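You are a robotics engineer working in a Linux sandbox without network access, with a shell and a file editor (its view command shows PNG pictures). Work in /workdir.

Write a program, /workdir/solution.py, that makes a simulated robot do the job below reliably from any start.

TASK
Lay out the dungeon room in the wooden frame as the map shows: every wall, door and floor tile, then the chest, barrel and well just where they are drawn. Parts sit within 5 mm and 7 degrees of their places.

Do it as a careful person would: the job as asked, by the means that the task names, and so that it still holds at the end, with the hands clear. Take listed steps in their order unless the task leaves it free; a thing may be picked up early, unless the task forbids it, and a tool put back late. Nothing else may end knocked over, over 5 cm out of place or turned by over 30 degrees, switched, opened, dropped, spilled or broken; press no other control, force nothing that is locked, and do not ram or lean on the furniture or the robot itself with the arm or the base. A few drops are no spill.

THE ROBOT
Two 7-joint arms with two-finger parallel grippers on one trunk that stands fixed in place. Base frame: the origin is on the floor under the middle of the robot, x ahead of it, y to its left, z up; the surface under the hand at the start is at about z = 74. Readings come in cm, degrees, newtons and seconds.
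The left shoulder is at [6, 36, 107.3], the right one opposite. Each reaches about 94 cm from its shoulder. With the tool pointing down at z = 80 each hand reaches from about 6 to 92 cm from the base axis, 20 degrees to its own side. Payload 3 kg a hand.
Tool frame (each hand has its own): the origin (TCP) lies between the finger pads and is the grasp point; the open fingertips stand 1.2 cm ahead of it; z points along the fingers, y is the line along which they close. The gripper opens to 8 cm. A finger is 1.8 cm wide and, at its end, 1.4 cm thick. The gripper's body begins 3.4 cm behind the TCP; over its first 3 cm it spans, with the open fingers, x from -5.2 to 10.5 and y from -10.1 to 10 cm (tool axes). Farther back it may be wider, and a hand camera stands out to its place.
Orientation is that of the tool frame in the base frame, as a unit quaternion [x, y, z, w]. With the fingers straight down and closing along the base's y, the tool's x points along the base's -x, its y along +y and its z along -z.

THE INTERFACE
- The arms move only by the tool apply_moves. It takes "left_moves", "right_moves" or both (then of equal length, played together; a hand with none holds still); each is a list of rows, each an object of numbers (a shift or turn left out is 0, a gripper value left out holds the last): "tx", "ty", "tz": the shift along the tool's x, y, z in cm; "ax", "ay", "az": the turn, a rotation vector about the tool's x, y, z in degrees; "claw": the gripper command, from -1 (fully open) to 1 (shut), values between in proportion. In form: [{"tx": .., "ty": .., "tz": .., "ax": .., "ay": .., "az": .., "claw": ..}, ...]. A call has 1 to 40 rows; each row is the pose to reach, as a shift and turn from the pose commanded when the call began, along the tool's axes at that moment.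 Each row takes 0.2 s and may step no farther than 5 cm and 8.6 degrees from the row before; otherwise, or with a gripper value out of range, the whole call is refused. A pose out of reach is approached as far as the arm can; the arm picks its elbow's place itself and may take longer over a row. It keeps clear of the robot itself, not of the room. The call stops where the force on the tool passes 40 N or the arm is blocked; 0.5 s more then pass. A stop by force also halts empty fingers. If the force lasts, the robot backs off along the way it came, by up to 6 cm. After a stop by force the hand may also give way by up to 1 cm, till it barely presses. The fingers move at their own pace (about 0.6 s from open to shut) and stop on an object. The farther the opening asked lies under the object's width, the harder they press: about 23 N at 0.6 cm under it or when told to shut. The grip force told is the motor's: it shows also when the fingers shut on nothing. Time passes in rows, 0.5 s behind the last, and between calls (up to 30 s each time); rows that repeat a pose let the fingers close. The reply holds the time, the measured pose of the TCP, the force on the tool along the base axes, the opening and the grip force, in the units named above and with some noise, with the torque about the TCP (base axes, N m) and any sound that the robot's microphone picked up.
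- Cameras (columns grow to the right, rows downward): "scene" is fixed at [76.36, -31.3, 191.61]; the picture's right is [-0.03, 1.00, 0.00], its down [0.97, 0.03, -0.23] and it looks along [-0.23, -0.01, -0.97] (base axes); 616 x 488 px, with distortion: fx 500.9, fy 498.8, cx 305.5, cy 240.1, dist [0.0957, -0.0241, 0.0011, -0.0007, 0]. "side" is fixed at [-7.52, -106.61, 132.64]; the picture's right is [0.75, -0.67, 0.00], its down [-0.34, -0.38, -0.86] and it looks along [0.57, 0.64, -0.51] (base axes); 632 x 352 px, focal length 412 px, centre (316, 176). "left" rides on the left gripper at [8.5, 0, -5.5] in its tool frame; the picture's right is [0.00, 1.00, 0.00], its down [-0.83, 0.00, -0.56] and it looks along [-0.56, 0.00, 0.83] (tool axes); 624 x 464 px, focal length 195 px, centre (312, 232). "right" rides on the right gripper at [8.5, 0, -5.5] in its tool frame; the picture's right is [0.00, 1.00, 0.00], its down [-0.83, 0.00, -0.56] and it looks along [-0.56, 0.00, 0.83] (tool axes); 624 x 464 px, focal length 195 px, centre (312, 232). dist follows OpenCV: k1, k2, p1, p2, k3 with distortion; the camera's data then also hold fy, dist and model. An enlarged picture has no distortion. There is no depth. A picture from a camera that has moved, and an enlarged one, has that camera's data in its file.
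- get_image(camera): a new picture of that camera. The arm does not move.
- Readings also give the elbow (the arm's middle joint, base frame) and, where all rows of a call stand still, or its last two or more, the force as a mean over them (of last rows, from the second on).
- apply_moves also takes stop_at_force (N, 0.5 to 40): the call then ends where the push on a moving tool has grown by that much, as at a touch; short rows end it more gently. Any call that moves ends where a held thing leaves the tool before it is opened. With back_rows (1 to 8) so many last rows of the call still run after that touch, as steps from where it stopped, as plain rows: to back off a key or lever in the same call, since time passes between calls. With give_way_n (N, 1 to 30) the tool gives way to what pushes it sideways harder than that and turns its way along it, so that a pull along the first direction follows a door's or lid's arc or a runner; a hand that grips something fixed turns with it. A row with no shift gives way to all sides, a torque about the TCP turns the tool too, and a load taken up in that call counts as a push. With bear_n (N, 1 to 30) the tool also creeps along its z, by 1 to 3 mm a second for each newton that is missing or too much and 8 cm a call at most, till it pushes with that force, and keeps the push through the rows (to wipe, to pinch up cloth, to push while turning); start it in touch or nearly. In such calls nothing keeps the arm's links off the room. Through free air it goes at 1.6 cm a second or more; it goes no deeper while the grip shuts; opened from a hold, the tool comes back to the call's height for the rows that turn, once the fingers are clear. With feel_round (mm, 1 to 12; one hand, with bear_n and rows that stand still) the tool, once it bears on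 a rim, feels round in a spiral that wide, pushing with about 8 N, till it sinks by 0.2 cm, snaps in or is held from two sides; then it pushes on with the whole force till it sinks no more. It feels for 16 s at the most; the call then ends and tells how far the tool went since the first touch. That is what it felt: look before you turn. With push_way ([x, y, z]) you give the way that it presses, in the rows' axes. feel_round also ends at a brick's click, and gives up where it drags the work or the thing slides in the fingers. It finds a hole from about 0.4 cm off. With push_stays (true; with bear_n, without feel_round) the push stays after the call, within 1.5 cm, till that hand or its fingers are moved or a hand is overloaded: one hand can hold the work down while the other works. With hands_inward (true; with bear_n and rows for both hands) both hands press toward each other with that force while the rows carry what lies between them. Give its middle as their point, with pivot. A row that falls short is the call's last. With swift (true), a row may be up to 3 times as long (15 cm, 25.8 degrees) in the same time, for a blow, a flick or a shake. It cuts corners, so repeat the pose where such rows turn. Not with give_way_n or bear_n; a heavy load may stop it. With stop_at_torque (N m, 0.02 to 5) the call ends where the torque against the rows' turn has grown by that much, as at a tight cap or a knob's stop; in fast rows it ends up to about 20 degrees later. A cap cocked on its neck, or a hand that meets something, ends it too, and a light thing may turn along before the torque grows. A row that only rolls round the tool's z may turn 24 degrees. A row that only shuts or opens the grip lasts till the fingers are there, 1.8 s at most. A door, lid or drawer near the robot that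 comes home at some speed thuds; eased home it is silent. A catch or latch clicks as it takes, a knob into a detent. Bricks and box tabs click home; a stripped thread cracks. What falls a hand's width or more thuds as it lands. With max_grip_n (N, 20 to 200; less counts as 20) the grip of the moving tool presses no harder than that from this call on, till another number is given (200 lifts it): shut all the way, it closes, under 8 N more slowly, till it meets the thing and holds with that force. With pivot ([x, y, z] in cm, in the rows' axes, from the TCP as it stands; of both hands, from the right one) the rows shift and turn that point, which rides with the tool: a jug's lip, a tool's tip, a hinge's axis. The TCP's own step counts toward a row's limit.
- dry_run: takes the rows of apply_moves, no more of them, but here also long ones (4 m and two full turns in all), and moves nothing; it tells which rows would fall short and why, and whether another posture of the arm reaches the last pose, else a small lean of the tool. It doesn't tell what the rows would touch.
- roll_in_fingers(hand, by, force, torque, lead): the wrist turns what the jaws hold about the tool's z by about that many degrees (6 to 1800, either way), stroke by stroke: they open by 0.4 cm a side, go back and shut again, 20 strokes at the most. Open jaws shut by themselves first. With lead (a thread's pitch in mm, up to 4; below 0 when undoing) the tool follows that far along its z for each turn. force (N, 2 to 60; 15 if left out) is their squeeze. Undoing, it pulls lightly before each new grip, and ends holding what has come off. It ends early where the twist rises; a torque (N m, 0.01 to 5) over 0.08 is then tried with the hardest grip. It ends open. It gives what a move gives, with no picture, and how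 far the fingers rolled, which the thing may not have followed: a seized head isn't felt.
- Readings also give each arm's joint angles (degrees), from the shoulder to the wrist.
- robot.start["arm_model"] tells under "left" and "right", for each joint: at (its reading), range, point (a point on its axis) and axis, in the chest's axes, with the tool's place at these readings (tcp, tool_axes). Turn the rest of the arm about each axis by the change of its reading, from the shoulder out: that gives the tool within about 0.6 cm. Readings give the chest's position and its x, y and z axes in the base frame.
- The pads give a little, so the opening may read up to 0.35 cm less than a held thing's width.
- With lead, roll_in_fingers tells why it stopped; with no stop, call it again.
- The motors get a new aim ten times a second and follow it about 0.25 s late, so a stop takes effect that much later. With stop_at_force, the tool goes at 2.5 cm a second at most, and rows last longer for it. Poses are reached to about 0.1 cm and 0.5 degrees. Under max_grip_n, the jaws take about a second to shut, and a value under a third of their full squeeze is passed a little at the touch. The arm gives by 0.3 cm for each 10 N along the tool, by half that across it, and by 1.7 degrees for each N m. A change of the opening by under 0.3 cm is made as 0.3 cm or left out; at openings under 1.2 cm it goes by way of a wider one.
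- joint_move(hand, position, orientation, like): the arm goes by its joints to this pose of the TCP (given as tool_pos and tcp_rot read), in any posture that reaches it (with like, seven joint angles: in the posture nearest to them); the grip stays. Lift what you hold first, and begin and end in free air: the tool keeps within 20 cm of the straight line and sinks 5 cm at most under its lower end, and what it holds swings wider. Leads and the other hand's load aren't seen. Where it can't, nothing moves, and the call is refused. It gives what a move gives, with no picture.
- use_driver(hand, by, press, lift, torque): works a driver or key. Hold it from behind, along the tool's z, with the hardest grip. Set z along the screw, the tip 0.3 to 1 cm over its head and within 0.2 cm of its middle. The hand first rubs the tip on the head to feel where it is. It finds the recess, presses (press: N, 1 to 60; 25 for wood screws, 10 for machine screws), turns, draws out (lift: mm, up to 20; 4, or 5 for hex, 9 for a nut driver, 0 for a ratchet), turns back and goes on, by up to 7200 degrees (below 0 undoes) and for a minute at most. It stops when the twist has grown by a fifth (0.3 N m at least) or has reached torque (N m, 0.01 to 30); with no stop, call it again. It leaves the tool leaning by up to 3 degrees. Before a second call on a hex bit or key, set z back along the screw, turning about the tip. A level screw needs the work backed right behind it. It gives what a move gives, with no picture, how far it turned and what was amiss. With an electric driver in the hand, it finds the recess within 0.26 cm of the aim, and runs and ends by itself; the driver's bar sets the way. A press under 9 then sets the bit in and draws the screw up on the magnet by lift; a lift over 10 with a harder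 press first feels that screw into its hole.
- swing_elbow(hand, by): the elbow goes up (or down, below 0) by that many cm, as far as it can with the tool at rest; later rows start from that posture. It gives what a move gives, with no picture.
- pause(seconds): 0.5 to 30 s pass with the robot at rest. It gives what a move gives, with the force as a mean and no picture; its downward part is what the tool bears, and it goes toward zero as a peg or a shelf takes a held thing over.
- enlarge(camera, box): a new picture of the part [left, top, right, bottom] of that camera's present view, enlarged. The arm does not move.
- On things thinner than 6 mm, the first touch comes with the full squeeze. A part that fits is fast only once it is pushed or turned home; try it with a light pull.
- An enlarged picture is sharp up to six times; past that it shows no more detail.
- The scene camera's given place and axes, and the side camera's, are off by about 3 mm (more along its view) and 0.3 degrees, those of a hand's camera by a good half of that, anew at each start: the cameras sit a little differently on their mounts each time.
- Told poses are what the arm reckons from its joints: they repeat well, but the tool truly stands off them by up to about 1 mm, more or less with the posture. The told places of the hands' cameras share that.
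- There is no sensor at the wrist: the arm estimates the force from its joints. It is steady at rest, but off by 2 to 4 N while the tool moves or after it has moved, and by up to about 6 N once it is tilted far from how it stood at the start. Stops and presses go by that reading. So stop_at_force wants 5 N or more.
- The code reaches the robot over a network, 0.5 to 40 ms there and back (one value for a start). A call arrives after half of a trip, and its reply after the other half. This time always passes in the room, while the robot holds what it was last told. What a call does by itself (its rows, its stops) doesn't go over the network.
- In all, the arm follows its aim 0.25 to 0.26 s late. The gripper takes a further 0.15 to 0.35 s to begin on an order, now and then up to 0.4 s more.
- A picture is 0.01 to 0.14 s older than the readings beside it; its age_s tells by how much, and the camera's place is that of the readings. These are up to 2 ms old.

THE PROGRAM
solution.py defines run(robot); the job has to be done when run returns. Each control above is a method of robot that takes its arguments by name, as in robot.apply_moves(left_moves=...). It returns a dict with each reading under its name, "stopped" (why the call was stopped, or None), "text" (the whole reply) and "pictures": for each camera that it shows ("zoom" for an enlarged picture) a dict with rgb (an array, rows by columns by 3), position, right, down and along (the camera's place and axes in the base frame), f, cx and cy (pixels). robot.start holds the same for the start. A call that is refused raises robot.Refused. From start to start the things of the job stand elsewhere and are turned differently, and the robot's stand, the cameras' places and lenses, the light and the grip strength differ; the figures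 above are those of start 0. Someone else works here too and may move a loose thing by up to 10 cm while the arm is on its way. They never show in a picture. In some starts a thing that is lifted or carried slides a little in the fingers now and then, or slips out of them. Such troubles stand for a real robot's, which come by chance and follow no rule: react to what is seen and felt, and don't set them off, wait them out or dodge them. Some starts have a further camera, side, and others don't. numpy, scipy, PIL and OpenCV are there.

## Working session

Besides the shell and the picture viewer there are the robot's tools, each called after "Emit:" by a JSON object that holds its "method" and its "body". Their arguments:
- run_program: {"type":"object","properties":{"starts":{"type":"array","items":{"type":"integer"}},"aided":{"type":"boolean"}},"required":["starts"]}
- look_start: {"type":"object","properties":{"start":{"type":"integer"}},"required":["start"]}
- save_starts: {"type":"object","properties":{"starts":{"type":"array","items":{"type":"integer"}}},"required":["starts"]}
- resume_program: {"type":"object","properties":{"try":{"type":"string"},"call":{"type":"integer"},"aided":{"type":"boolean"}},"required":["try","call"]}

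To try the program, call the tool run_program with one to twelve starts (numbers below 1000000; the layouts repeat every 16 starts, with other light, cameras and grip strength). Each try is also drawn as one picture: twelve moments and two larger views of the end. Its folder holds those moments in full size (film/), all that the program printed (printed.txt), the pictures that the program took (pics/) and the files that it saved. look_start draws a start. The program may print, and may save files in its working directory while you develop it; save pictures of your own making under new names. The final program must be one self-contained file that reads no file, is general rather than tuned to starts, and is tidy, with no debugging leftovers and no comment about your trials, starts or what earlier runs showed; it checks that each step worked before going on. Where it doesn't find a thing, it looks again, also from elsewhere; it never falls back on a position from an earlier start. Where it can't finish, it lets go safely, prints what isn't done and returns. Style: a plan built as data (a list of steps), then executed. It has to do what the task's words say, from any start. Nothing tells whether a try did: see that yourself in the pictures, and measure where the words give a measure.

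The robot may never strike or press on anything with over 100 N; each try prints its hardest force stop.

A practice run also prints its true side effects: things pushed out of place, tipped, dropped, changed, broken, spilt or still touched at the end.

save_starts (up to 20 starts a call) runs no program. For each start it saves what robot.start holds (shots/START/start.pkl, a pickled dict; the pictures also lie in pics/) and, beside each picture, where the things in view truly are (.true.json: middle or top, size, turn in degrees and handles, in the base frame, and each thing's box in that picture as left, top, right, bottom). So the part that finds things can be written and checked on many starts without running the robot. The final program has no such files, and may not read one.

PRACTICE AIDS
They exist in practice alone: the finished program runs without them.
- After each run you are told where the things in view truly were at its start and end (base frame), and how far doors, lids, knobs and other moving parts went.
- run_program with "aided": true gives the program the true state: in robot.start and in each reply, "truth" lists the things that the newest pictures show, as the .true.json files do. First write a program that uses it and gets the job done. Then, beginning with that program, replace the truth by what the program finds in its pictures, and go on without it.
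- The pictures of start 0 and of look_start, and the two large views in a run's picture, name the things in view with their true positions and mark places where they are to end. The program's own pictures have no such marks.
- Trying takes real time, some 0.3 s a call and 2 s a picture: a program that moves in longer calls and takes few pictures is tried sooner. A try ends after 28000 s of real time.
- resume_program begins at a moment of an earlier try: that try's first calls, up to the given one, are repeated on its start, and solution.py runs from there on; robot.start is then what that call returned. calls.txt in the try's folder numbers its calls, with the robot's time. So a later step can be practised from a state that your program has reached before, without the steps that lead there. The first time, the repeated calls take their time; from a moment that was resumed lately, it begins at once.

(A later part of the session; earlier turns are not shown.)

```bash
cd /workdir && ls -la . src dev runs && wc -l src/*.py && cat src/a_base.py src/b_models.py
```

```text
.:
total 144
drwxr-xr-x  8 agent agent   4096 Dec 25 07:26 .
drwxr-xr-x 22 root  root    4096 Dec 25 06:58 ..
drwxr-xr-x  2 agent agent   4096 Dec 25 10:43 dev
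drwxr-xr-x  2 agent agent   4096 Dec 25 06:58 pics
drwxr-xr-x 18 agent agent   4096 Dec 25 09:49 runs
drwxr-xr-x 18 agent agent   4096 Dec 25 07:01 shots
-rw-r--r--  1 agent agent 111776 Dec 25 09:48 solution.py
drwxr-xr-x  2 agent agent   4096 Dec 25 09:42 src
drwxr-xr-x  3 agent agent   4096 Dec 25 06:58 start0

dev:
total 16032
drwxr-xr-x 2 agent agent    4096 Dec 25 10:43 .
drwxr-xr-x 8 agent agent    4096 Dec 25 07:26 ..
-rw-r--r-- 1 agent agent  813382 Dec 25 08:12 a.png
-rw-r--r-- 1 agent agent  168003 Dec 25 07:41 b.png
-rw-r--r-- 1 agent agent     988 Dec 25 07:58 cache0.pkl
-rw-r--r-- 1 agent agent     988 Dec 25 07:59 cache10.pkl
-rw-r--r-- 1 agent agent     988 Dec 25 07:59 cache12.pkl
-rw-r--r-- 1 agent agent     988 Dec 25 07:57 cache13.pkl
-rw-r--r-- 1 agent agent     988 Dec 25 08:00 cache14.pkl
-rw-r--r-- 1 agent agent     988 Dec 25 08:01 cache2.pkl
-rw-r--r-- 1 agent agent     988 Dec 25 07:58 cache6.pkl
-rw-r--r-- 1 agent agent     988 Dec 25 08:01 cache8.pkl
-rw-r--r-- 1 agent agent     240 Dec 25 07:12 cal0.npy
-rw-r--r-- 1 agent agent    2178 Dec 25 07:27 collect.py
-rw-r--r-- 1 agent agent  104989 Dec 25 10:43 core.py
-rw-r--r-- 1 agent agent    1585 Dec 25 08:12 data.py
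-rw-r--r-- 1 agent agent    2536 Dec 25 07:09 head.py
-rw-r--r-- 1 agent agent    2355 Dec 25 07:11 lib.py
-rw-r--r-- 1 agent agent 3201859 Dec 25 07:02 m0.png
-rw-r--r-- 1 agent agent 3038454 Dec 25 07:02 m1.png
-rw-r--r-- 1 agent agent 3084672 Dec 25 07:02 m2.png
-rw-r--r-- 1 agent agent 3076806 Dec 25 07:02 m3.png
-rwxr-xr-x 1 agent agent     171 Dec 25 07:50 mk.sh
-rw-r--r-- 1 agent agent     846 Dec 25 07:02 mont.py
-rw-r--r-- 1 agent agent 2711550 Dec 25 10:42 o.png
-rw-r--r-- 1 agent agent     480 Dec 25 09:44 resume.py
-rw-r--r-- 1 agent agent     613 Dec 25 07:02 stats.py
-rw-r--r-- 1 agent agent     498 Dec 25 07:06 stats2.py
-rw-r--r-- 1 agent agent    1061 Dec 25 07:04 t1.py
-rw-r--r-- 1 agent agent    2864 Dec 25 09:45 t10.py
-rw-r--r-- 1 agent agent     763 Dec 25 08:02 t11.py
-rw-r--r-- 1 agent agent    1413 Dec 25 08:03 t12.py
-rw-r--r-- 1 agent agent     313 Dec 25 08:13 t13.py
-rw-r--r-- 1 agent agent    1452 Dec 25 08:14 t14.py
-rw-r--r-- 1 agent agent     592 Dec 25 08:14 t15.py
-rw-r--r-- 1 agent agent     938 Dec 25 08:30 t16.py
-rw-r--r-- 1 agent agent    1108 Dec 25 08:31 t17.py
-rw-r--r-- 1 agent agent     283 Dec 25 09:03 t18.py
-rw-r--r-- 1 agent agent    1567 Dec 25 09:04 t19.py
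-rw-r--r-- 1 agent agent    2752 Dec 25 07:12 t2.py
-rw-r--r-- 1 agent agent     503 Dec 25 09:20 t20.py
-rw-r--r-- 1 agent agent    1555 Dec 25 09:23 t21.py
-rw-r--r-- 1 agent agent     866 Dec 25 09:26 t22.py
-rw-r--r-- 1 agent agent     652 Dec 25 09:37 t23.py
-rw-r--r-- 1 agent agent     418 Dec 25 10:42 t24.py
-rw-r--r-- 1 agent agent     628 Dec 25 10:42 t25.py
-rw-r--r-- 1 agent agent     967 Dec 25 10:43 t26.py
-rw-r--r-- 1 agent agent    1055 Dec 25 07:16 t3.py
-rw-r--r-- 1 agent agent    1831 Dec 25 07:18 t4.py
-rw-r--r-- 1 agent agent    2671 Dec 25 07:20 t5.py
-rw-r--r-- 1 agent agent     900 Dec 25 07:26 t6.py
-rw-r--r-- 1 agent agent    2249 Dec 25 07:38 t7.py
-rw-r--r-- 1 agent agent    1546 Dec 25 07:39 t8.py
-rw-r--r-- 1 agent agent    2417 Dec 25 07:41 t9.py
-rw-r--r-- 1 agent agent     572 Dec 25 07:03 tile.py
-rw-r--r-- 1 agent agent    6787 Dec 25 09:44 wrap.py

runs:
total 72
drwxr-xr-x 18 agent agent 4096 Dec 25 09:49 .
drwxr-xr-x  8 agent agent 4096 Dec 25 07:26 ..
drwxr-xr-x  4 agent agent 4096 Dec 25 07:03 002_start0
drwxr-xr-x  4 agent agent 4096 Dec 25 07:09 003_start0
drwxr-xr-x  4 agent agent 4096 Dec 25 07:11 004_start0
drwxr-xr-x  4 agent agent 4096 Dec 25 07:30 005_start13
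drwxr-xr-x  4 agent agent 4096 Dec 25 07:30 005_start6
drwxr-xr-x  4 agent agent 4096 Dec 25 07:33 006_start0
drwxr-xr-x  4 agent agent 4096 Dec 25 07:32 006_start10
drwxr-xr-x  4 agent agent 4096 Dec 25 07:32 006_start12
drwxr-xr-x  4 agent agent 4096 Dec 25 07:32 006_start14
drwxr-xr-x  4 agent agent 4096 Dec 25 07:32 006_start2
drwxr-xr-x  4 agent agent 4096 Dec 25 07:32 006_start8
drwxr-xr-x  4 agent agent 4096 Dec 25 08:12 007_start0
drwxr-xr-x  4 agent agent 4096 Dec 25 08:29 008_start0
drwxr-xr-x  4 agent agent 4096 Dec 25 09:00 009_start0
drwxr-xr-x  4 agent agent 4096 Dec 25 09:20 010_start0
drwxr-xr-x  4 agent agent 4096 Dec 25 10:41 012_start0

src:
total 136
drwxr-xr-x 2 agent agent  4096 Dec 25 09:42 .
drwxr-xr-x 8 agent agent  4096 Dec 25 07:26 ..
-rw-r--r-- 1 agent agent  4623 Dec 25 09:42 a_base.py
-rw-r--r-- 1 agent agent 12001 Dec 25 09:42 b_models.py
-rw-r--r-- 1 agent agent  5149 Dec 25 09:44 c_arm.py
-rw-r--r-- 1 agent agent  7034 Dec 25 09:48 d_view.py
-rw-r--r-- 1 agent agent  7904 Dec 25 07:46 e_frame.py
-rw-r--r-- 1 agent agent 10026 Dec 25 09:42 f_sight.py
-rw-r--r-- 1 agent agent  5063 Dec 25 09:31 g_skin.py
-rw-r--r-- 1 agent agent  8058 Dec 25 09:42 g_stereo.py
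-rw-r--r-- 1 agent agent  9806 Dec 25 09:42 h_scene.py
-rw-r--r-- 1 agent agent 10007 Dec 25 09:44 i_moves.py
-rw-r--r-- 1 agent agent  4926 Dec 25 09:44 j_plan.py
-rw-r--r-- 1 agent agent 13761 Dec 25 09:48 k_work.py
-rw-r--r-- 1 agent agent  6631 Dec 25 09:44 l_job.py
   156 src/a_base.py
   290 src/b_models.py
   110 src/c_arm.py
   160 src/d_view.py
   161 src/e_frame.py
   193 src/f_sight.py
    89 src/g_skin.py
   146 src/g_stereo.py
   191 src/h_scene.py
   195 src/i_moves.py
   132 src/j_plan.py
   306 src/k_work.py
   145 src/l_job.py
  2274 total
"""Lay out the dungeon room in the wooden frame as the map shows it.

The right hand does the work and its camera does the looking. The program measures the frame,
reads the map, builds a list of steps from it and executes them, checking each one by sight.
Lengths are in cm, angles in degrees, poses are 4 x 4 matrices in the base frame.
"""

import itertools
from collections import Counter
from contextlib import suppress
from dataclasses import dataclass, field
from functools import cached_property, lru_cache
from operator import attrgetter, itemgetter

import cv2
import numpy as np
from scipy.ndimage import gaussian_filter1d, grey_closing, maximum_filter1d
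from scipy.optimize import least_squares
from scipy.sparse import coo_matrix
from scipy.sparse.csgraph import dijkstra
from scipy.spatial import ConvexHull, KDTree
from scipy.spatial.transform import Rotation


class Trouble(Exception):
    """A step went wrong in a way that a new look and a new attempt may mend."""

    def __init__(self, reason, place=None):
        super().__init__(reason)
        self.place = place      # where things may no longer be as they are thought to be


class Stuck(Exception):
    """The job cannot go on."""


# ---------------------------------------------------------------------------- geometry

UP = np.array([0.0, 0.0, 1.0])
first_item = itemgetter(0)


def shifted(x=0.0, y=0.0, z=0.0, turn=(0.0, 0.0, 0.0)):
    """A pose from a shift and a rotation vector."""
    pose = np.eye(4)
    pose[:3, :3] = cv2.Rodrigues(np.radians(np.asarray(turn, float)))[0]
    pose[:3, 3] = x, y, z
    return pose


def upright(x=0.0, y=0.0, z=0.0, yaw=0.0):
    return shifted(x, y, z, (0.0, 0.0, yaw))


def raised(pose, height):
    return shifted(z=height) @ pose


def at_height(pose, z):
    return raised(pose, z - pose[2, 3])


def about(point, motion):
    """The motion, made about a point instead of the origin."""
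    return shifted(*point) @ motion @ shifted(*np.negative(point))


def inverse(pose):
    back = np.eye(4)
    back[:3, :3] = pose[:3, :3].T
    back[:3, 3] = -pose[:3, 3] @ pose[:3, :3]
    return back


def carried(pose, points):
    return np.asarray(points) @ pose[:3, :3].T + pose[:3, 3]


def turn_of(pose):
    return Rotation.from_matrix(pose[:3, :3]).as_rotvec(degrees=True)


def yaw_of(pose):
    return np.degrees(np.arctan2(pose[1, 0] - pose[0, 1], pose[0, 0] + pose[1, 1]))


def tilt_of(pose):
    return np.degrees(np.arccos(np.clip(pose[2, 2], -1, 1)))


def wrapped(angle, period=360.0):
    return (angle + period / 2) % period - period / 2


def length(vector):
    return np.linalg.norm(vector, axis=-1)


def unit(vector):
    return vector / (length(vector)[..., None] + 1e-12)


def spaced(low, high, step):
    return np.linspace(low, high, int(np.ceil((high - low) / step - 1e-9)) + 1)


def lattice(*axes):
    return np.stack(np.meshgrid(*axes, indexing="ij"), -1).reshape(-1, len(axes))


def box(xs, ys, zs):
    """A box as its lowest and its highest corner."""
    return np.array([sorted(xs), sorted(ys), sorted(zs)], float).T


def corners(block, bevel=0.0):
    """The vertices of a box whose edges are bevelled."""
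    if not bevel:
        return lattice(*block.T)
    insets = [np.outer([1, -1], 1 - axis) * bevel for axis in np.eye(3)]
    return np.vstack([lattice(*(block + inset).T) for inset in insets])


def surface(block, step, faces=1):
    """Points on a box that lie on at least so many of its faces: 2 gives its edges."""
    points = lattice(*(spaced(low, high, step) for low, high in block.T))
    return points[(np.isclose(points, block[0]) | np.isclose(points, block[1])).sum(1) >= faces]


def grown(block, margin):
    return block + np.array([[-margin], [margin]])


def gaps_to_boxes(points, blocks):
    """The distance from each point to the nearest box; negative inside."""
    beyond = np.maximum(blocks[:, None, 0] - points, points - blocks[:, None, 1])
    return (length(np.maximum(beyond, 0)) + np.minimum(beyond.max(-1), 0)).min(0)


def joined(lists):
    return list(itertools.chain.from_iterable(lists))


def spread_out(places, merits, apart, count):
    """The indices of the best places, no two of them nearer than apart."""
    merits, best = np.array(merits, float), []
    while len(best) < count and merits.max(initial=-np.inf) > -np.inf:
        best.append(merits.argmax())
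        merits[length(places - places[best[-1]]) < apart] = -np.inf
    return best


def revolved(profile):
    angles = np.radians(np.arange(0, 360, 15))
    return np.array([(r * np.cos(a), r * np.sin(a), z) for r, z in profile for a in angles])


# ---------------------------------------------------------------------------- shapes

TIP = 1.2                   # the fingertips stand this far ahead of the TCP
WIDE_OPEN = 8.0
PLAY = 0.55                 # between an open finger and the piece
GRAIN = 0.25                # the spacing of points on surfaces
FINGERS_DOWN = shifted(turn=(0, 180, 0))


def hand_pose(place, yaw=0.0, lean=0.0):
    """Fingers down; at yaw 0 the camera is on the robot's side and a lean lifts the fingers away."""
    return upright(*place, yaw) @ FINGERS_DOWN @ shifted(turn=(0, -lean, 0))


@dataclass(eq=False)
class Grasp:
    """A way to hold a piece. To gain reach, the hand may come to it askew or off centre."""
    pose: np.ndarray        # of the hand, in the axes of the piece that it holds
    width: float
    cost: float
    skew: float = 0.0       # the shutting fingers tip the piece by this much
    sweep: int = 0          # +1 or -1: one wide open finger draws the piece to the middle

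    @property
    def square(self):
        return not (self.skew or self.sweep)

    @property
    def opening(self):
        return WIDE_OPEN if self.sweep else self.width + 2 * PLAY + abs(self.skew) / 30

    @property
    def approach(self):
        """What grasps have in common that differ only in the place of the fingertips."""
        return tuple(self.pose[:3, 1:3].round(2).flat)

    @cached_property
    def before(self):
        """The hand's pose by the piece at rest."""
        if self.square:
            return self.pose
        aside = self.sweep * ((WIDE_OPEN - self.width) / 2 - PLAY - abs(self.skew) / 60)
        pose = self.pose @ about((0, 0, TIP), shifted(turn=(self.skew, 0, 0))) @ shifted(y=aside)
        tips = carried(pose, np.vstack([corners(part) for part in finger_boxes(self.opening)]))
        return raised(pose, max(0.2 - tips[:, 2].min(), 0))


def pinch(tips, closing, width, cost=0.0, skews=(0,), sweeps=(0,)):
    """The grasps with the fingertips at one place that close along one level direction."""
    return [Grasp(hand_pose(tips, closing + side, lean) @ shifted(z=-TIP), width,
                  cost + abs(skew) / 2 + 4 * abs(sweep), skew, sweep)
            for side in (-90, 90) for lean in np.arange(-52.5, 53, 7.5)
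            for skew in skews for sweep in sweeps]


@dataclass(eq=False)
class Form:
    """The shape of a thing. A piece has its origin under its middle."""
    blocks: list            # boxes that enclose it
    solids: list = ()       # convex parts that make its outline in a picture
    period: float = 360     # the least turn about the vertical that leaves it alike; 0 if round
    grasps: list = ()       # for when it stands upright
    zones: list = ()        # (axis, box): parts that can be pinched along that axis, any way up

    @cached_property
    def edges(self):
        return np.vstack([surface(block, 0.6, 2) for block in self.blocks])

    @cached_property
    def shell(self):
        return np.vstack([surface(block, 0.7) for block in self.blocks])

    @cached_property
    def probes(self):
        """Points a little under its surface."""
        points = np.vstack([surface(grown(block, -0.35), 1.1) for block in self.blocks])
        return points if self.period else points * (0.75, 0.75, 1)

    @cached_property
    def planes(self):
        return [ConvexHull(solid).equations for solid in self.solids]

    @cached_property
    def faces(self):
        """Points all over its surface, with the normals there."""
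        points, normals = [], []
        for solid in self.solids:
            hull = ConvexHull(solid)
            triangles = solid[hull.simplices]
            areas = length(np.cross(*(triangles[:, 1:] - triangles[:, :1]).swapaxes(0, 1)))
            chance = np.random.default_rng(0)
            picks = chance.choice(len(areas), int(hull.area / GRAIN ** 2), p=areas / areas.sum())
            points.append((chance.dirichlet((1, 1, 1), len(picks))[..., None] * triangles[picks]).sum(1))
            normals.append(hull.equations[picks, :3])
        points, normals = np.vstack(points), np.vstack(normals)
        outer = self.gaps(points + 0.03 * normals) > 0.01
        return points[outer], normals[outer]

    @cached_property
    def rests(self):
        """The poses in which it has a face on the ground, by their tilt."""
        rests = []
        for plane in ConvexHull(self.edges).equations:
            axis = np.cross(plane[:3], -UP) + (1e-6, 0, 0)
            rest = shifted(z=-plane[3], turn=unit(axis) * np.degrees(np.arccos(np.clip(-plane[2], -1, 1))))
            if all(rest[2, :3] @ other[2, :3] < 0.99 for other in rests):
                rests.append(rest)
        return sorted(rests, key=tilt_of)

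    @cached_property
    def middle(self):
        return self.faces[0].mean(0)

    def gaps(self, points):
        """About how far the points lie outside of it."""
        return np.min([(points @ planes[:, :3].T + planes[:, 3]).max(1) for planes in self.planes], 0)

    @cached_property
    def reach(self):
        return length(self.edges).max()

    @cached_property
    def bounds(self):
        return np.array([self.edges.min(0), self.edges.max(0)])


@dataclass(eq=False)
class Body:
    form: Form
    pose: np.ndarray
    kind: str = None
    match: float = 1.0          # the share of its outline that the survey found
    doubtful: bool = False      # another form or turn would look much the same
    inspected: bool = False     # it and its surroundings have been measured from nearby

    @property
    def place(self):
        return self.pose[:3, 3]

    @property
    def middle(self):
        return carried(self.pose, self.form.middle)

    @property
    def edges(self):
        return carried(self.pose, self.form.edges)

    @property
    def bottom(self):
        return min(solid[:, 2].min() for solid in self.solids)

    @property
    def solids(self):
        return [carried(self.pose, solid) for solid in self.form.solids]

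    def gaps_to(self, points):
        return gaps_to_boxes(carried(inverse(self.pose), points), np.array(self.form.blocks))

    def gap_to(self, points):
        return self.gaps_to(points).min()

    def is_at(self, pose, sideways, upward, turn):
        """Whether it is that near to the pose, or to one in which it would look the same."""
        miss = inverse(pose) @ self.pose
        yaw = wrapped(yaw_of(miss), self.form.period or 1)
        return (length(miss[:2, 3]) < sideways and abs(miss[2, 3]) < upward
                and max(abs(yaw), tilt_of(miss)) < turn)

    def touches(self, other, margin):
        if other.gap_to(self.place[None]) > self.form.reach + margin:
            return False
        if self.gap_to(other.place[None]) > other.form.reach + margin:
            return False
        return self.gap_to(other.edges) < margin or other.gap_to(self.edges) < margin


# ---------------------------------------------------------------------------- the things

TABLE_ABOUT = 74.0
MAT_LOW, MAT_HIGH = (18.0, -100.0), (100.0, 28.0)       # where pieces may lie

CELLS = 4
CELL = 5.17                 # pitch of the frame's grid
FRAME_INNER = 10.35         # half widths of the frame; its origin is the middle of its floor
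FRAME_OUTER = 11.95
FRAME_FLOOR = 0.9           # above the table
RIM = 0.6                   # above the frame's floor
WHOLE, SIDE = (-FRAME_OUTER, FRAME_OUTER), np.array([FRAME_INNER, FRAME_OUTER])
FRAME = Form([box(WHOLE, WHOLE, (-FRAME_FLOOR, 0))]
             + [box(*spans, (0, RIM)) for side in (SIDE, -SIDE)
                for spans in ((side, WHOLE), (WHOLE, side))],
             [corners(grown(box(WHOLE, WHOLE, (-FRAME_FLOOR, RIM)), 0.15))])

PLAN_SIDE = 24.1            # the square plan on the map; the map's origin is its middle
MAP_SPAN, MAP_FOOT = (-14.5, 28.1), -15.2
MAP = Form([box(MAP_SPAN, (MAP_FOOT, -MAP_FOOT), (-13.0, 0.0))],
           [np.array([(x, y, z) for x in np.add(MAP_SPAN, (-0.3, 0.3))
                      for y, z in ((-15.7, 0.3), (15.6, 0.3), (15.6, -1.0), (-7.5, -14.0))])])

TILE = 5.08
HALF = TILE / 2
PAVING = 0.9
WALL_TOP = 5.9
WALL_MIDDLE = 1.98
WALL_THICK = 1.06
WALL_SPAN = WALL_MIDDLE + np.array([-0.5, 0.5]) * WALL_THICK

FLOOR = box((-HALF, HALF), (-HALF, HALF), (0.0, PAVING))
NORTH_WALL = box((-HALF, HALF), WALL_SPAN, (0.0, WALL_TOP))
WEST_WALL = box(-WALL_SPAN, (-HALF, HALF), (0.0, WALL_TOP))
PAVED = [corners(box((-HALF, HALF), (-HALF, HALF), (0.0, 0.25))), corners(FLOOR, 0.2)]
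NORTH_STONES, WEST_STONES = corners(NORTH_WALL, 0.15), corners(WEST_WALL, 0.15)
LID = [(x, 0.85 * np.cos(a), 1.5 + 0.6 * np.sin(a))
       for x in (-1.48, 1.48) for a in np.linspace(0, np.pi, 9)]
CHEST_BOX = box((-1.48, 1.48), (-0.85, 0.85), (0, 2.1))


def plates(*blocks):
    return [(axis, block) for block in blocks for axis in range(3)]


def diameters(width, heights):
    across = box((-width / 2, width / 2), (-0.45, 0.45), heights)
    return [(0, across), (1, across[:, [1, 0, 2]])]


SKEWS = (0, -6, 6, -12, 12)
FAR = {"skews": (0, -8, 8, -15, 15, -22, 22), "sweeps": (0, -1, 1)}
FLAT = Form(
    [FLOOR], PAVED, 90,
    joined(pinch((0, along, z), 0, TILE, cost + abs(along))
           + pinch((along, 0, z), 90, TILE, cost + abs(along))
           for z, cost in ((0.2, 0), (0.42, 1), (0.65, 2), (0.85, 3))
           for along in (0, -1, 1, -1.9, 1.9)),
    plates(FLOOR))
STRAIGHT = Form(
    [FLOOR, NORTH_WALL], PAVED + [NORTH_STONES], 360,
    joined([pinch((0, WALL_MIDDLE, 3.9), 90, WALL_THICK), pinch((0, WALL_MIDDLE, 4.2), 0, TILE, 2)]
           + [pinch((x, WALL_MIDDLE, 4.5), 90, WALL_THICK, 3, **FAR) for x in (-1.6, 1.6)]),
    plates(FLOOR, NORTH_WALL))
CORNER = Form(
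    [FLOOR, NORTH_WALL, WEST_WALL], STRAIGHT.solids + [WEST_STONES], 360,
    joined(pinch((along, WALL_MIDDLE, z), 90, WALL_THICK, cost, **more)
           + pinch((-WALL_MIDDLE, -along, z), 0, WALL_THICK, cost, **more)
           for along, z, cost, more in ((0.4, 3.9, 0, {}), (1.6, 4.4, 2, FAR))),
    plates(FLOOR, NORTH_WALL, WEST_WALL))
CHEST = Form(
    [CHEST_BOX], [np.vstack([lattice(*CHEST_BOX.T[:2], (0,)), LID])], 180,
    pinch((0, 0, 0.85), 0, 2.96, 0, SKEWS) + pinch((0, 0, 0.85), 90, 1.7, 0.5, SKEWS),
    plates(CHEST_BOX))
BARREL = Form(
    [box((-1.05, 1.05), (-1.05, 1.05), (0, 2.75))],
    [revolved([(0.8, 0), (1.01, 0.7), (1.07, 1.38), (1.01, 2.05), (0.8, 2.75)])], 0,
    joined(pinch((0, 0, 0.85), closing, 2.14, 0, SKEWS) for closing in range(0, 180, 10)),
    diameters(2.14, (0.85, 1.9)) + [(2, box((-0.6, 0.6), (-0.6, 0.6), (0, 2.75)))])
WELL = Form(
    [box((-1.6, 1.6), (-1.6, 1.6), (0, 2.0))],
    [revolved([(1.46, 0), (1.6, 0.2), (1.6, 1.8), (1.46, 2.0)])], 0,
    joined(pinch((0, 0, 0.85), closing, 3.2, 0, SKEWS) for closing in range(0, 180, 10)),
    diameters(3.2, (0.1, 1.9)) + [(2, box((-1.2, 1.2), (-1.2, 1.2), (0, 2.0)))])

FORMS = {"flagstone": FLAT, "grate": FLAT, "wall": STRAIGHT, "door": STRAIGHT,
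         "corner": CORNER, "door corner": CORNER, "chest": CHEST, "barrel": BARREL, "well": WELL}
PROPS = ("chest", "barrel", "well")

HAND_BODY = [box((-2.1, 2.1), (-9.4, 9.4), (-11.6, -3.4)),
             box((-2.1, 2.1), (-10.2, 10.2), (-11.6, -4.1)),
             box((7.2, 10.9), (-1.5, 1.5), (-8.5, -4.9)),
             box((2.0, 8.0), (-0.7, 0.7), (-10.0, -6.7)),
             box((-5.3, -2.1), (-2.0, 2.0), (-8.3, -4.4)),
             box((-3.0, 3.0), (-9.0, 9.0), (-15.5, -11.0)),
             box((-4.3, 4.3), (-4.3, 4.3), (-26.0, -11.0))]


PAD_STEP = 0.3
PAD = lattice(spaced(-0.75, 0.75, PAD_STEP), [0.0], spaced(-1.65, -0.15, PAD_STEP))     # from the tips


def finger_boxes(opening):
    parts = [(0.95, 0.0, 1.45, -0.65, TIP), (1.05, 0.8, 2.0, -1.5, -0.6),
             (1.1, 1.05, 2.55, -3.4, -1.5)]
    return [box((-half, half), (side * (opening / 2 + inner), side * (opening / 2 + outer)), span)
            for half, inner, outer, *span in parts for side in (-1, 1)]


@lru_cache
def hand_form(opening):
    return Form(HAND_BODY + finger_boxes(opening))
```

```bash
cd /workdir && cat src/c_arm.py src/d_view.py src/e_frame.py
```

```text
# ---------------------------------------------------------------------------- the arm

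class Arm:
    """Moves one hand to poses in the base frame."""

    SPAN = (17.0, 71.1)                 # how near to the shoulder and how far the wrist can be
    WRIST_BACK, WRIST_ASIDE = 20.7, 8.8
    ROLL_MIDDLE, ROLL_RANGE = 45.0, 158.0

    def __init__(self, robot, hand):
        self.robot, self.hand = robot, hand
        chest = np.array(robot.start["chest position"])
        self.shoulder = chest + robot.start["arm_model"][hand]["point"][1]
        self.note(robot.start)

    def note(self, reply):
        self.pose = np.eye(4)
        self.pose[:3, :3] = Rotation.from_quat(reply[self.hand + "_tcp_rot"]).as_matrix()
        self.pose[:3, 3] = reply[self.hand + "_tool_pos"]
        self.opening = reply[self.hand + "_opening"]
        self.elbow = reply[self.hand + "_elbow"]
        self.dropped = "left the tool" in (reply.get("stopped") or "")
        return reply.get("stopped")

    def bearing(self, place):
        return np.degrees(np.arctan2(place[1] - self.shoulder[1], place[0] - self.shoulder[0]))

    def around(self, radius, bearing, z):
        """The point at this distance and bearing from the shoulder."""
        return carried(upright(*self.shoulder[:2], z, bearing), (radius, 0.0, 0.0))

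    def roll(self, pose):
        """About how far the last joint is wound from the middle of its range."""
        x, y, _ = (self.shoulder - pose[:3, 3]) @ pose[:3, :3]
        return wrapped(np.degrees(np.arctan2(y, x)) - self.ROLL_MIDDLE)

    def yaw(self, pose):
        """The hand's yaw, counted the way that the last joint can wind to it."""
        about_there = self.bearing(pose[:3, 3]) + self.ROLL_MIDDLE + self.roll(pose)
        return about_there + wrapped(yaw_of(pose @ FINGERS_DOWN) - about_there)

    def angles(self, pose):
        """The hand's lean as a level rotation vector, and its yaw."""
        yaw = self.yaw(pose)
        return np.r_[turn_of(pose @ FINGERS_DOWN @ upright(yaw=-yaw))[:2], yaw]

    def wrist(self, pose):
        back = carried(pose, (0.0, 0.0, -self.WRIST_BACK))
        inward = self.shoulder - back
        return back + self.WRIST_ASIDE * unit(inward - pose[:3, 2] * (inward @ pose[:3, 2]))

    def leeway(self, pose):
        """Roughly how many cm the pose lies within the arm's reach."""
        span = length(self.wrist(pose) - self.shoulder)
        roll = self.ROLL_RANGE - abs(self.roll(pose))
        return min(span - self.SPAN[0], self.SPAN[1] - span, roll / 5)

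    def between(self, start, goal, parts):
        """The poses at these parts of the straight way from start to goal."""
        first, last = (np.r_[pose[:3, 3], self.angles(pose)] for pose in (start, goal))
        return [shifted(x, y, z, (lean_x, lean_y, 0.0)) @ upright(yaw=yaw) @ FINGERS_DOWN
                for x, y, z, lean_x, lean_y, yaw in first + np.outer(parts, last - first)]

    def path(self, start, goals, step=4.5, turn=7.8):
        """The poses on the straight ways from goal to goal, at most so far apart."""
        poses = []
        for start, goal in zip([start, *goals], goals):
            steps = max(length(goal[:3, 3] - start[:3, 3]) / step,
                        length(self.angles(goal) - self.angles(start)) / turn, 1)
            poses += self.between(start, goal, spaced(0, 1, 1 / steps)[1:])
        return poses

    def rows(self, poses, opening=None):
        rows = []
        for pose in poses:
            step = inverse(self.pose) @ pose
            values = np.r_[step[:3, 3], turn_of(step)].tolist()
            rows.append(dict(zip(("tx", "ty", "tz", "ax", "ay", "az"), values)))
            if opening is not None:
                rows[-1]["claw"] = float(np.clip(1 - 2 * opening / WIDE_OPEN, -1, 1))
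        return {self.hand + "_moves": rows}

    def reaches(self, *goals):
        """Whether the robot itself expects to get through these poses."""
        poses = self.path(self.pose, goals, 25.0, 45.0)
        return "short" not in self.robot.dry_run(**self.rows(poses))["text"]

    def move(self, *goals, opening=None, step=4.5, **options):
        """Go through the goals. Returns why it stopped early, or None."""
        poses = self.path(self.pose, goals, step) + [goals[-1]]
        for first in range(0, len(poses), 40):
            batch = poses[first:first + 40]
            stopped = self.note(self.robot.apply_moves(**self.rows(batch, opening), **options))
            miss = inverse(batch[-1]) @ self.pose
            if stopped:
                return stopped
            if length(miss[:3, 3]) > 0.5 or length(turn_of(miss)) > 2.5:
                return "the hand fell short"
        return None

    def grip(self, opening):
        return self.note(self.robot.apply_moves(**self.rows([self.pose], opening)))

    def square_elbow(self):
        """Bring the elbow back over the arm's line if it has wandered to one side."""
        across = unit(np.cross(self.wrist(self.pose) - self.shoulder, UP))
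        if abs((self.elbow - self.shoulder) @ across) > 7.0:
            self.note(self.robot.swing_elbow(hand=self.hand, by=15))


# ---------------------------------------------------------------------------- pictures

def sample(layer, pixels, outside=0.0):
    """The layer's values at pixel positions of any shape."""
    flat = np.asarray(pixels, np.float32).reshape(-1, 2)
    padded = np.zeros((-(-max(len(flat), 1) // 1024) * 1024, 2), np.float32)
    padded[:len(flat)] = np.clip(flat, -1e4, 1e4)
    values = cv2.remap(layer, padded.reshape(-1, 1024, 2), None, cv2.INTER_LINEAR,
                       borderValue=(outside,) * 3)
    values = values.reshape(-1, *layer.shape[2:])[:len(flat)]
    return values.reshape(np.shape(pixels)[:-1] + layer.shape[2:])


def blurred(layer, sigma):
    return cv2.GaussianBlur(layer, (0, 0), sigma)


def disc(radius):
    return cv2.getStructuringElement(cv2.MORPH_ELLIPSE, (2 * int(radius) + 1,) * 2)


def blobs(mask, least_area):
    """The connected parts of a mask, largest first."""
    count, labels, stats, _ = cv2.connectedComponentsWithStats(mask.astype(np.uint8))
    order = sorted(range(1, count), key=lambda label: -stats[label, 4])
    return [labels == label for label in order if stats[label, 4] >= least_area]


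def camera_pose(picture):
    pose = np.eye(4)
    pose[:3] = np.column_stack([picture[key] for key in ("right", "down", "along", "position")])
    return pose


class View:
    """A picture of the hand camera, with the geometry to measure in it."""

    def __init__(self, picture, eye, opening):
        self.rgb = np.asarray(picture["rgb"], np.float32)
        self.size = np.array(self.rgb.shape[1::-1])
        self.focal = picture["f"]
        self.centre = np.array([picture["cx"], picture["cy"]]) - 0.5
        self.told = camera_pose(picture)
        self.hand = self.told @ inverse(eye.mount)
        self.pose = self.told @ eye.correction
        self.opening = opening

    @property
    def place(self):
        return self.pose[:3, 3]

    def depth(self, points):
        return (points - self.place) @ self.pose[:3, 2]

    def project(self, points):
        local = (points - self.place) @ self.pose[:3, :3]
        return self.focal * local[..., :2] / np.maximum(local[..., 2:], 0.2) + self.centre

    def rays(self, pixels):
        return np.insert((pixels - self.centre) / self.focal, 2, 1.0, axis=-1) @ self.pose[:3, :3].T

    def on_level(self, pixels, z):
        rays = self.rays(pixels)
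        return self.place + rays * ((z - self.place[2]) / np.minimum(rays[..., 2:], -0.02))

    def scale(self, point):
        """Pixels per cm at this point."""
        return self.focal / max(self.depth(point), 1.0)

    def shows(self, point):
        return self.depth(point) > 3 and (np.abs(self.project(point) / self.size - 0.5) < 0.52).all()

    def cover(self, solids):
        """The mask of the pixels on which these convex bodies lie."""
        mask = np.zeros(self.rgb.shape[:2], np.uint8)
        for solid in solids:
            if (self.depth(solid) > 0.2).any():
                hull = cv2.convexHull(self.project(solid).astype(np.float32))
                cv2.fillConvexPoly(mask, np.round(hull * 16).astype(np.int32), 1, shift=4)
        return mask

    @cached_property
    def clear(self):
        """1 where the hand does not hide the scene."""
        parts = finger_boxes(self.opening) + [box((-2.1, 2.1), (-10.2, 10.2), (-7.0, -3.4))]
        hidden = self.cover([carried(self.hand, corners(grown(part, 0.15))) for part in parts])
        return 1 - hidden.astype(np.float32)

    @cached_property
    def logs(self):
        return np.log(blurred(self.rgb, 0.8) + 6).transpose(2, 0, 1).copy()

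    @cached_property
    def solid(self):
        """0 on the green mat and 1 on anything else, with soft edges."""
        red, green, blue = self.logs
        greenness = green - (red + blue) / 2
        likely = (greenness > 0.15) & (green - red > 0.22)
        level = np.median(greenness[likely]) if likely.mean() > 0.05 else 0.29
        margin = np.minimum.reduce([greenness - level + 0.14, 0.7 * (green - red - 0.14),
                                    green - blue + 0.02])
        solid = np.clip(0.5 - margin / 0.2, 0, 1).astype(np.float32)
        count, labels, stats, _ = cv2.connectedComponentsWithStats((solid < 0.5).astype(np.uint8),
                                                                   connectivity=4)
        # Doors are dark green, so dark green islands count as solid.
        shade = np.bincount(labels.ravel(), green.ravel(), count) / np.maximum(stats[:, 4], 1)
        small = stats[:, 4] < 0.06 * solid.size
        islands = (small & (shade < np.log(50))) | (stats[:, 4] < 25)
        islands[0] = False
        solid[cv2.dilate(islands[labels].astype(np.uint8), disc(1)) > 0] = 1
        return solid

    @cached_property
    def evidence(self):
        """1 well inside a thing, -3 well out on the mat and 0 along the edges between."""
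        solid = np.uint8(self.solid > 0.5)
        return cv2.erode(solid, disc(1)) - 3.0 * cv2.erode(1 - solid, disc(2)).astype(np.float32)

    @cached_property
    def over_mat(self):
        """1 within the outline of the mat."""
        mask = np.zeros(self.solid.shape, np.uint8)
        mat = cv2.morphologyEx((self.solid < 0.2).astype(np.uint8), cv2.MORPH_OPEN, disc(4))
        parts = blobs(mat, 0.01 * mat.size)
        if parts:
            cv2.fillConvexPoly(mask, cv2.convexHull(cv2.findNonZero(np.uint8(sum(parts)))), 1)
        return cv2.erode(mask, disc(2))

    def across(self, layer, pixels, normals, reach):
        """Profiles of a layer through the pixels, along their normals, in half pixels."""
        steps = np.arange(-np.ceil(reach), np.ceil(reach) + 0.1, 0.5)
        return steps, sample(layer, pixels[:, None] + steps[:, None] * normals[:, None], np.nan)


class Eye:
    """The camera on a hand. Its told pose is a little off; correction makes up for that."""

    def __init__(self, robot, arm):
        self.robot, self.arm = robot, arm
        self.whole = robot.start["pictures"][arm.hand]
        self.mount = inverse(arm.pose) @ camera_pose(self.whole)
        self.correction = np.eye(4)

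    def look(self, points=None):
        """A picture, enlarged to the given points or to all that lies beyond the fingers."""
        size = np.array(self.whole["rgb"].shape[1::-1])
        if points is None:
            low, high = size * (0.165, 0.0), size * (0.835, 0.67)
        else:
            local = carried(inverse(self.arm.pose @ self.mount), points)
            pixels = self.whole["f"] * local[:, :2] / np.maximum(local[:, 2:], 0.2)
            pixels += self.whole["cx"], self.whole["cy"]
            half = size / 2 * np.clip((np.ptp(pixels, axis=0) / size).max(), 1 / 6, 1)
            middle = np.clip((pixels.min(0) + pixels.max(0)) / 2, half, size - half)
            low, high = middle - half, middle + half
        bounds = np.round(np.r_[low, high]).astype(int).tolist()
        reply = self.robot.enlarge(camera=self.arm.hand, box=bounds)
        return View(reply["pictures"]["zoom"], self, self.arm.opening)


# ---------------------------------------------------------------------------- frame and map

def find_frame(view):
    """The frame's rough pose from its ring of pale wood, or None."""
    red, green, blue = view.logs
    wood = (red - blue > 0.35) & (red - green > 0.03) & (red > np.log(45)) & (view.clear > 0)
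    top = TABLE_ABOUT + FRAME_FLOOR + RIM
    for blob in blobs(cv2.morphologyEx(wood.astype(np.uint8), cv2.MORPH_OPEN, disc(1)), 300)[:6]:
        points = view.on_level(np.argwhere(blob)[:, ::-1].astype(float), top)
        middle, sides, yaw = cv2.minAreaRect(points[:, :2].astype(np.float32))
        if np.abs(np.subtract(sides, 2 * FRAME_OUTER)).max() < 1.8:
            return upright(*middle, top - RIM, wrapped(yaw, 90))
    return None


def frame_lines():
    """The frame's edges and grid lines as (points, direction across, slope of the brightness)."""
    along = np.linspace(-1, 1, 40)
    lines = []
    for side in range(4):
        turn = upright(yaw=90 * side)
        marks = [(FRAME_OUTER, 11.0, RIM, -1), (FRAME_INNER, 9.8, RIM, 1)]
        marks += [(index * CELL, 9.3, 0.0, 0) for index in (-1, 0, 1) if side < 2]
        for offset, half, z, slope in marks:
            lines.append((carried(turn, lattice([offset], along * half, [z])), turn[:3, 0], slope))
    return lines


def match_line(view, points, direction, slope, reach):
    """Where an edge (slope +1, -1) or a bright line (slope 0) lies, near the points."""
    pixels = view.project(points)
    normal = unit((pixels[-1] - pixels[0])[::-1] * (-1, 1))
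    span = (view.project(points + reach * direction) - pixels) @ normal
    normals = np.tile(normal * np.sign(np.median(span)), (len(points), 1))
    steps, values = view.across(view.rgb[..., 0].copy(), pixels, normals, np.abs(span).max() + 5)
    seen = np.isfinite(values).all(1) & (sample(view.clear, pixels) > 0.99)
    seen &= view.depth(points) > 5
    values = np.nan_to_num(values)
    strength = (gaussian_filter1d(values, 2.0, axis=1, order=1) * slope if slope
                else -gaussian_filter1d(values, 2.5, axis=1, order=2) * 3)
    near = np.abs(steps) <= np.maximum(np.abs(span), 2)[:, None]
    best = np.where(near, strength, -np.inf).argmax(1)
    before, peak, after = (strength[np.arange(len(best)), best + k] for k in (-1, 0, 1))
    offset = steps[best] + np.clip((before - after) / (before - 2 * peak + after - 1e-6), -2, 2) / 4
    seen &= peak > 1.0
    return seen, pixels + offset[:, None] * normals, normals


def calibrate(views, frame):
    """Fit the frame's pose and the camera's correction to the views. Also gives the misfit."""
    def unpack(values):
        correction = shifted(*values[4:7], values[7:])
        for view in views:
            view.pose = view.told @ correction
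        return frame @ upright(*values[:4]), correction

    def misfit(values):
        pose, _ = unpack(values)
        offsets = [((view.project(carried(pose, points)) - pixels) * normals).sum(1)
                   for view, points, pixels, normals in matches]
        return np.concatenate(offsets + [values[4:7] / 0.2, values[7:] / 0.2])

    values = np.zeros(10)
    for reach in (0.8, 0.4, 0.2, 0.12):
        pose, _ = unpack(values)
        matches = []
        for view, (points, direction, slope) in itertools.product(views, frame_lines()):
            seen, pixels, normals = match_line(view, carried(pose, points),
                                               pose[:3, :3] @ direction, slope, reach)
            matches.append((view, points[seen], pixels[seen], normals[seen]))
        values = least_squares(misfit, values, loss="cauchy", f_scale=0.4 + 2 * reach).x
    return *unpack(values), np.median(np.abs(misfit(values)))


PLAN_CORNERS = np.array([(-1, 1, 0), (1, 1, 0), (1, -1, 0), (-1, -1, 0)]) * PLAN_SIDE / 2


def find_board(view):
    """The map's pose from the dark outline of its plan, or None. Its x is right and its y up."""
    red, _, blue = view.logs
    paper = cv2.dilate(blue, disc(view.focal / 30))
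    ink = (blue < paper - 0.6) & (paper > np.log(80)) & (view.solid > 0.5) & (view.clear > 0)
    for blob in blobs(ink, 400)[:8]:
        hull = cv2.convexHull(np.argwhere(blob)[:, ::-1].astype(np.float32))
        quad = cv2.approxPolyDP(hull, 0.02 * cv2.arcLength(hull, True), True)[:, 0]
        if len(quad) != 4 or not 0.1 < blob.sum() / cv2.contourArea(hull) < 0.4:
            continue
        quad = sharpened_quad(quad, blob)
        quad = np.roll(quad, -np.argmax([view.rays(quad[k] / 2 + quad[(k + 1) % 4] / 2)[2]
                                         for k in range(4)]), axis=0)
        _, turn, shift = cv2.solvePnP(PLAN_CORNERS, (quad - view.centre) / view.focal, np.eye(3),
                                      None, flags=cv2.SOLVEPNP_IPPE_SQUARE)
        board = view.pose @ shifted(*shift.ravel(), np.degrees(turn.ravel()))
        foot = carried(board, (0.0, MAP_FOOT, 0.0))
        error = length(view.project(carried(board, PLAN_CORNERS)) - quad).max()
        if error < 3 and abs(foot[2] - TABLE_ABOUT) < 3 and 30 < tilt_of(board) < 95:
            return board
    return None


def sharpened_quad(quad, blob):
    """The corners of a blob, clockwise in the picture, from lines fitted to its four sides."""
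    outline = max(cv2.findContours(blob.astype(np.uint8), cv2.RETR_EXTERNAL,
                                   cv2.CHAIN_APPROX_NONE)[0], key=len)[:, 0].astype(np.float32)
    quad = quad[np.argsort(np.arctan2(*(quad - quad.mean(0)).T[::-1]))]
    lines = []
    for start, end in zip(quad, np.roll(quad, -1, axis=0)):
        normal = unit((end - start)[::-1] * (1, -1))
        near = outline[np.abs((outline - start) @ normal) < 5]
        dx, dy, x, y = cv2.fitLine(near, cv2.DIST_L1, 0, 0.01, 0.01).ravel()
        lines.append((dy, -dx, dx * y - dy * x))
    meets = np.cross(np.roll(lines, 1, axis=0), lines).astype(float)
    return meets[:, :2] / meets[:, 2:]


@dataclass
class Drawing:
    """What the map shows, in the frame's axes: x away from the robot and y to its left."""
    doors: set = field(default_factory=set)     # (row, column) of the cells with a door
    grates: set = field(default_factory=set)
    props: dict = field(default_factory=dict)   # kind: (x, y, yaw)


def read_map(view, board):
    """The Drawing on the map, or None if part of it is hidden or makes no sense."""
    side = 60 * CELLS
    steps = ((np.arange(side) + 0.5) / side - 0.5) * PLAN_SIDE
    rows, columns = np.meshgrid(steps, steps, indexing="ij")
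    pixels = view.project(carried(board, np.stack([-columns, rows, 0 * rows], -1)))
    if sample(view.clear, pixels).mean() < 0.995:
        return None
    rgb = sample(view.rgb, pixels) + 6
    rgb /= np.median(rgb, axis=(0, 1))
    red, green, blue = np.log(rgb).transpose(2, 0, 1)
    inner = np.maximum(abs(rows), abs(columns)) < 0.44 * PLAN_SIDE
    warm = red - blue > 0.4
    marks = {"chest": inner & warm & (red - green > 0.85),
             "barrel": inner & warm & (red - green < 0.7),
             "well": inner & (blue - red > 0.55)}
    dark = inner & (rgb.max(2) < 0.5) & ~warm

    def opened(mask):
        return cv2.morphologyEx(mask.astype(np.uint8), cv2.MORPH_OPEN, disc(3))

    def cell(blob):
        return tuple((np.argwhere(blob).mean(0) * CELLS // side).astype(int).tolist())

    drawing = Drawing()
    drawing.doors = {cell(blob) for blob in blobs(opened(warm & ~inner), 120)}
    drawing.grates = {cell(blob) for blob in blobs(dark, 600)}
    for kind, mask in marks.items():
        found = blobs(opened(mask), 150)
        if len(found) != 1:
            return None
        points = (np.argwhere(found[0]) + 0.5 - side / 2) / side * CELLS * CELL
        axis = np.linalg.eigh(np.cov(points.T))[1][:, 1]
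        yaw = np.degrees(np.arctan2(axis[1], axis[0])) if FORMS[kind].period else 0.0
        drawing.props[kind] = (*points.mean(0), yaw)
    return drawing
```

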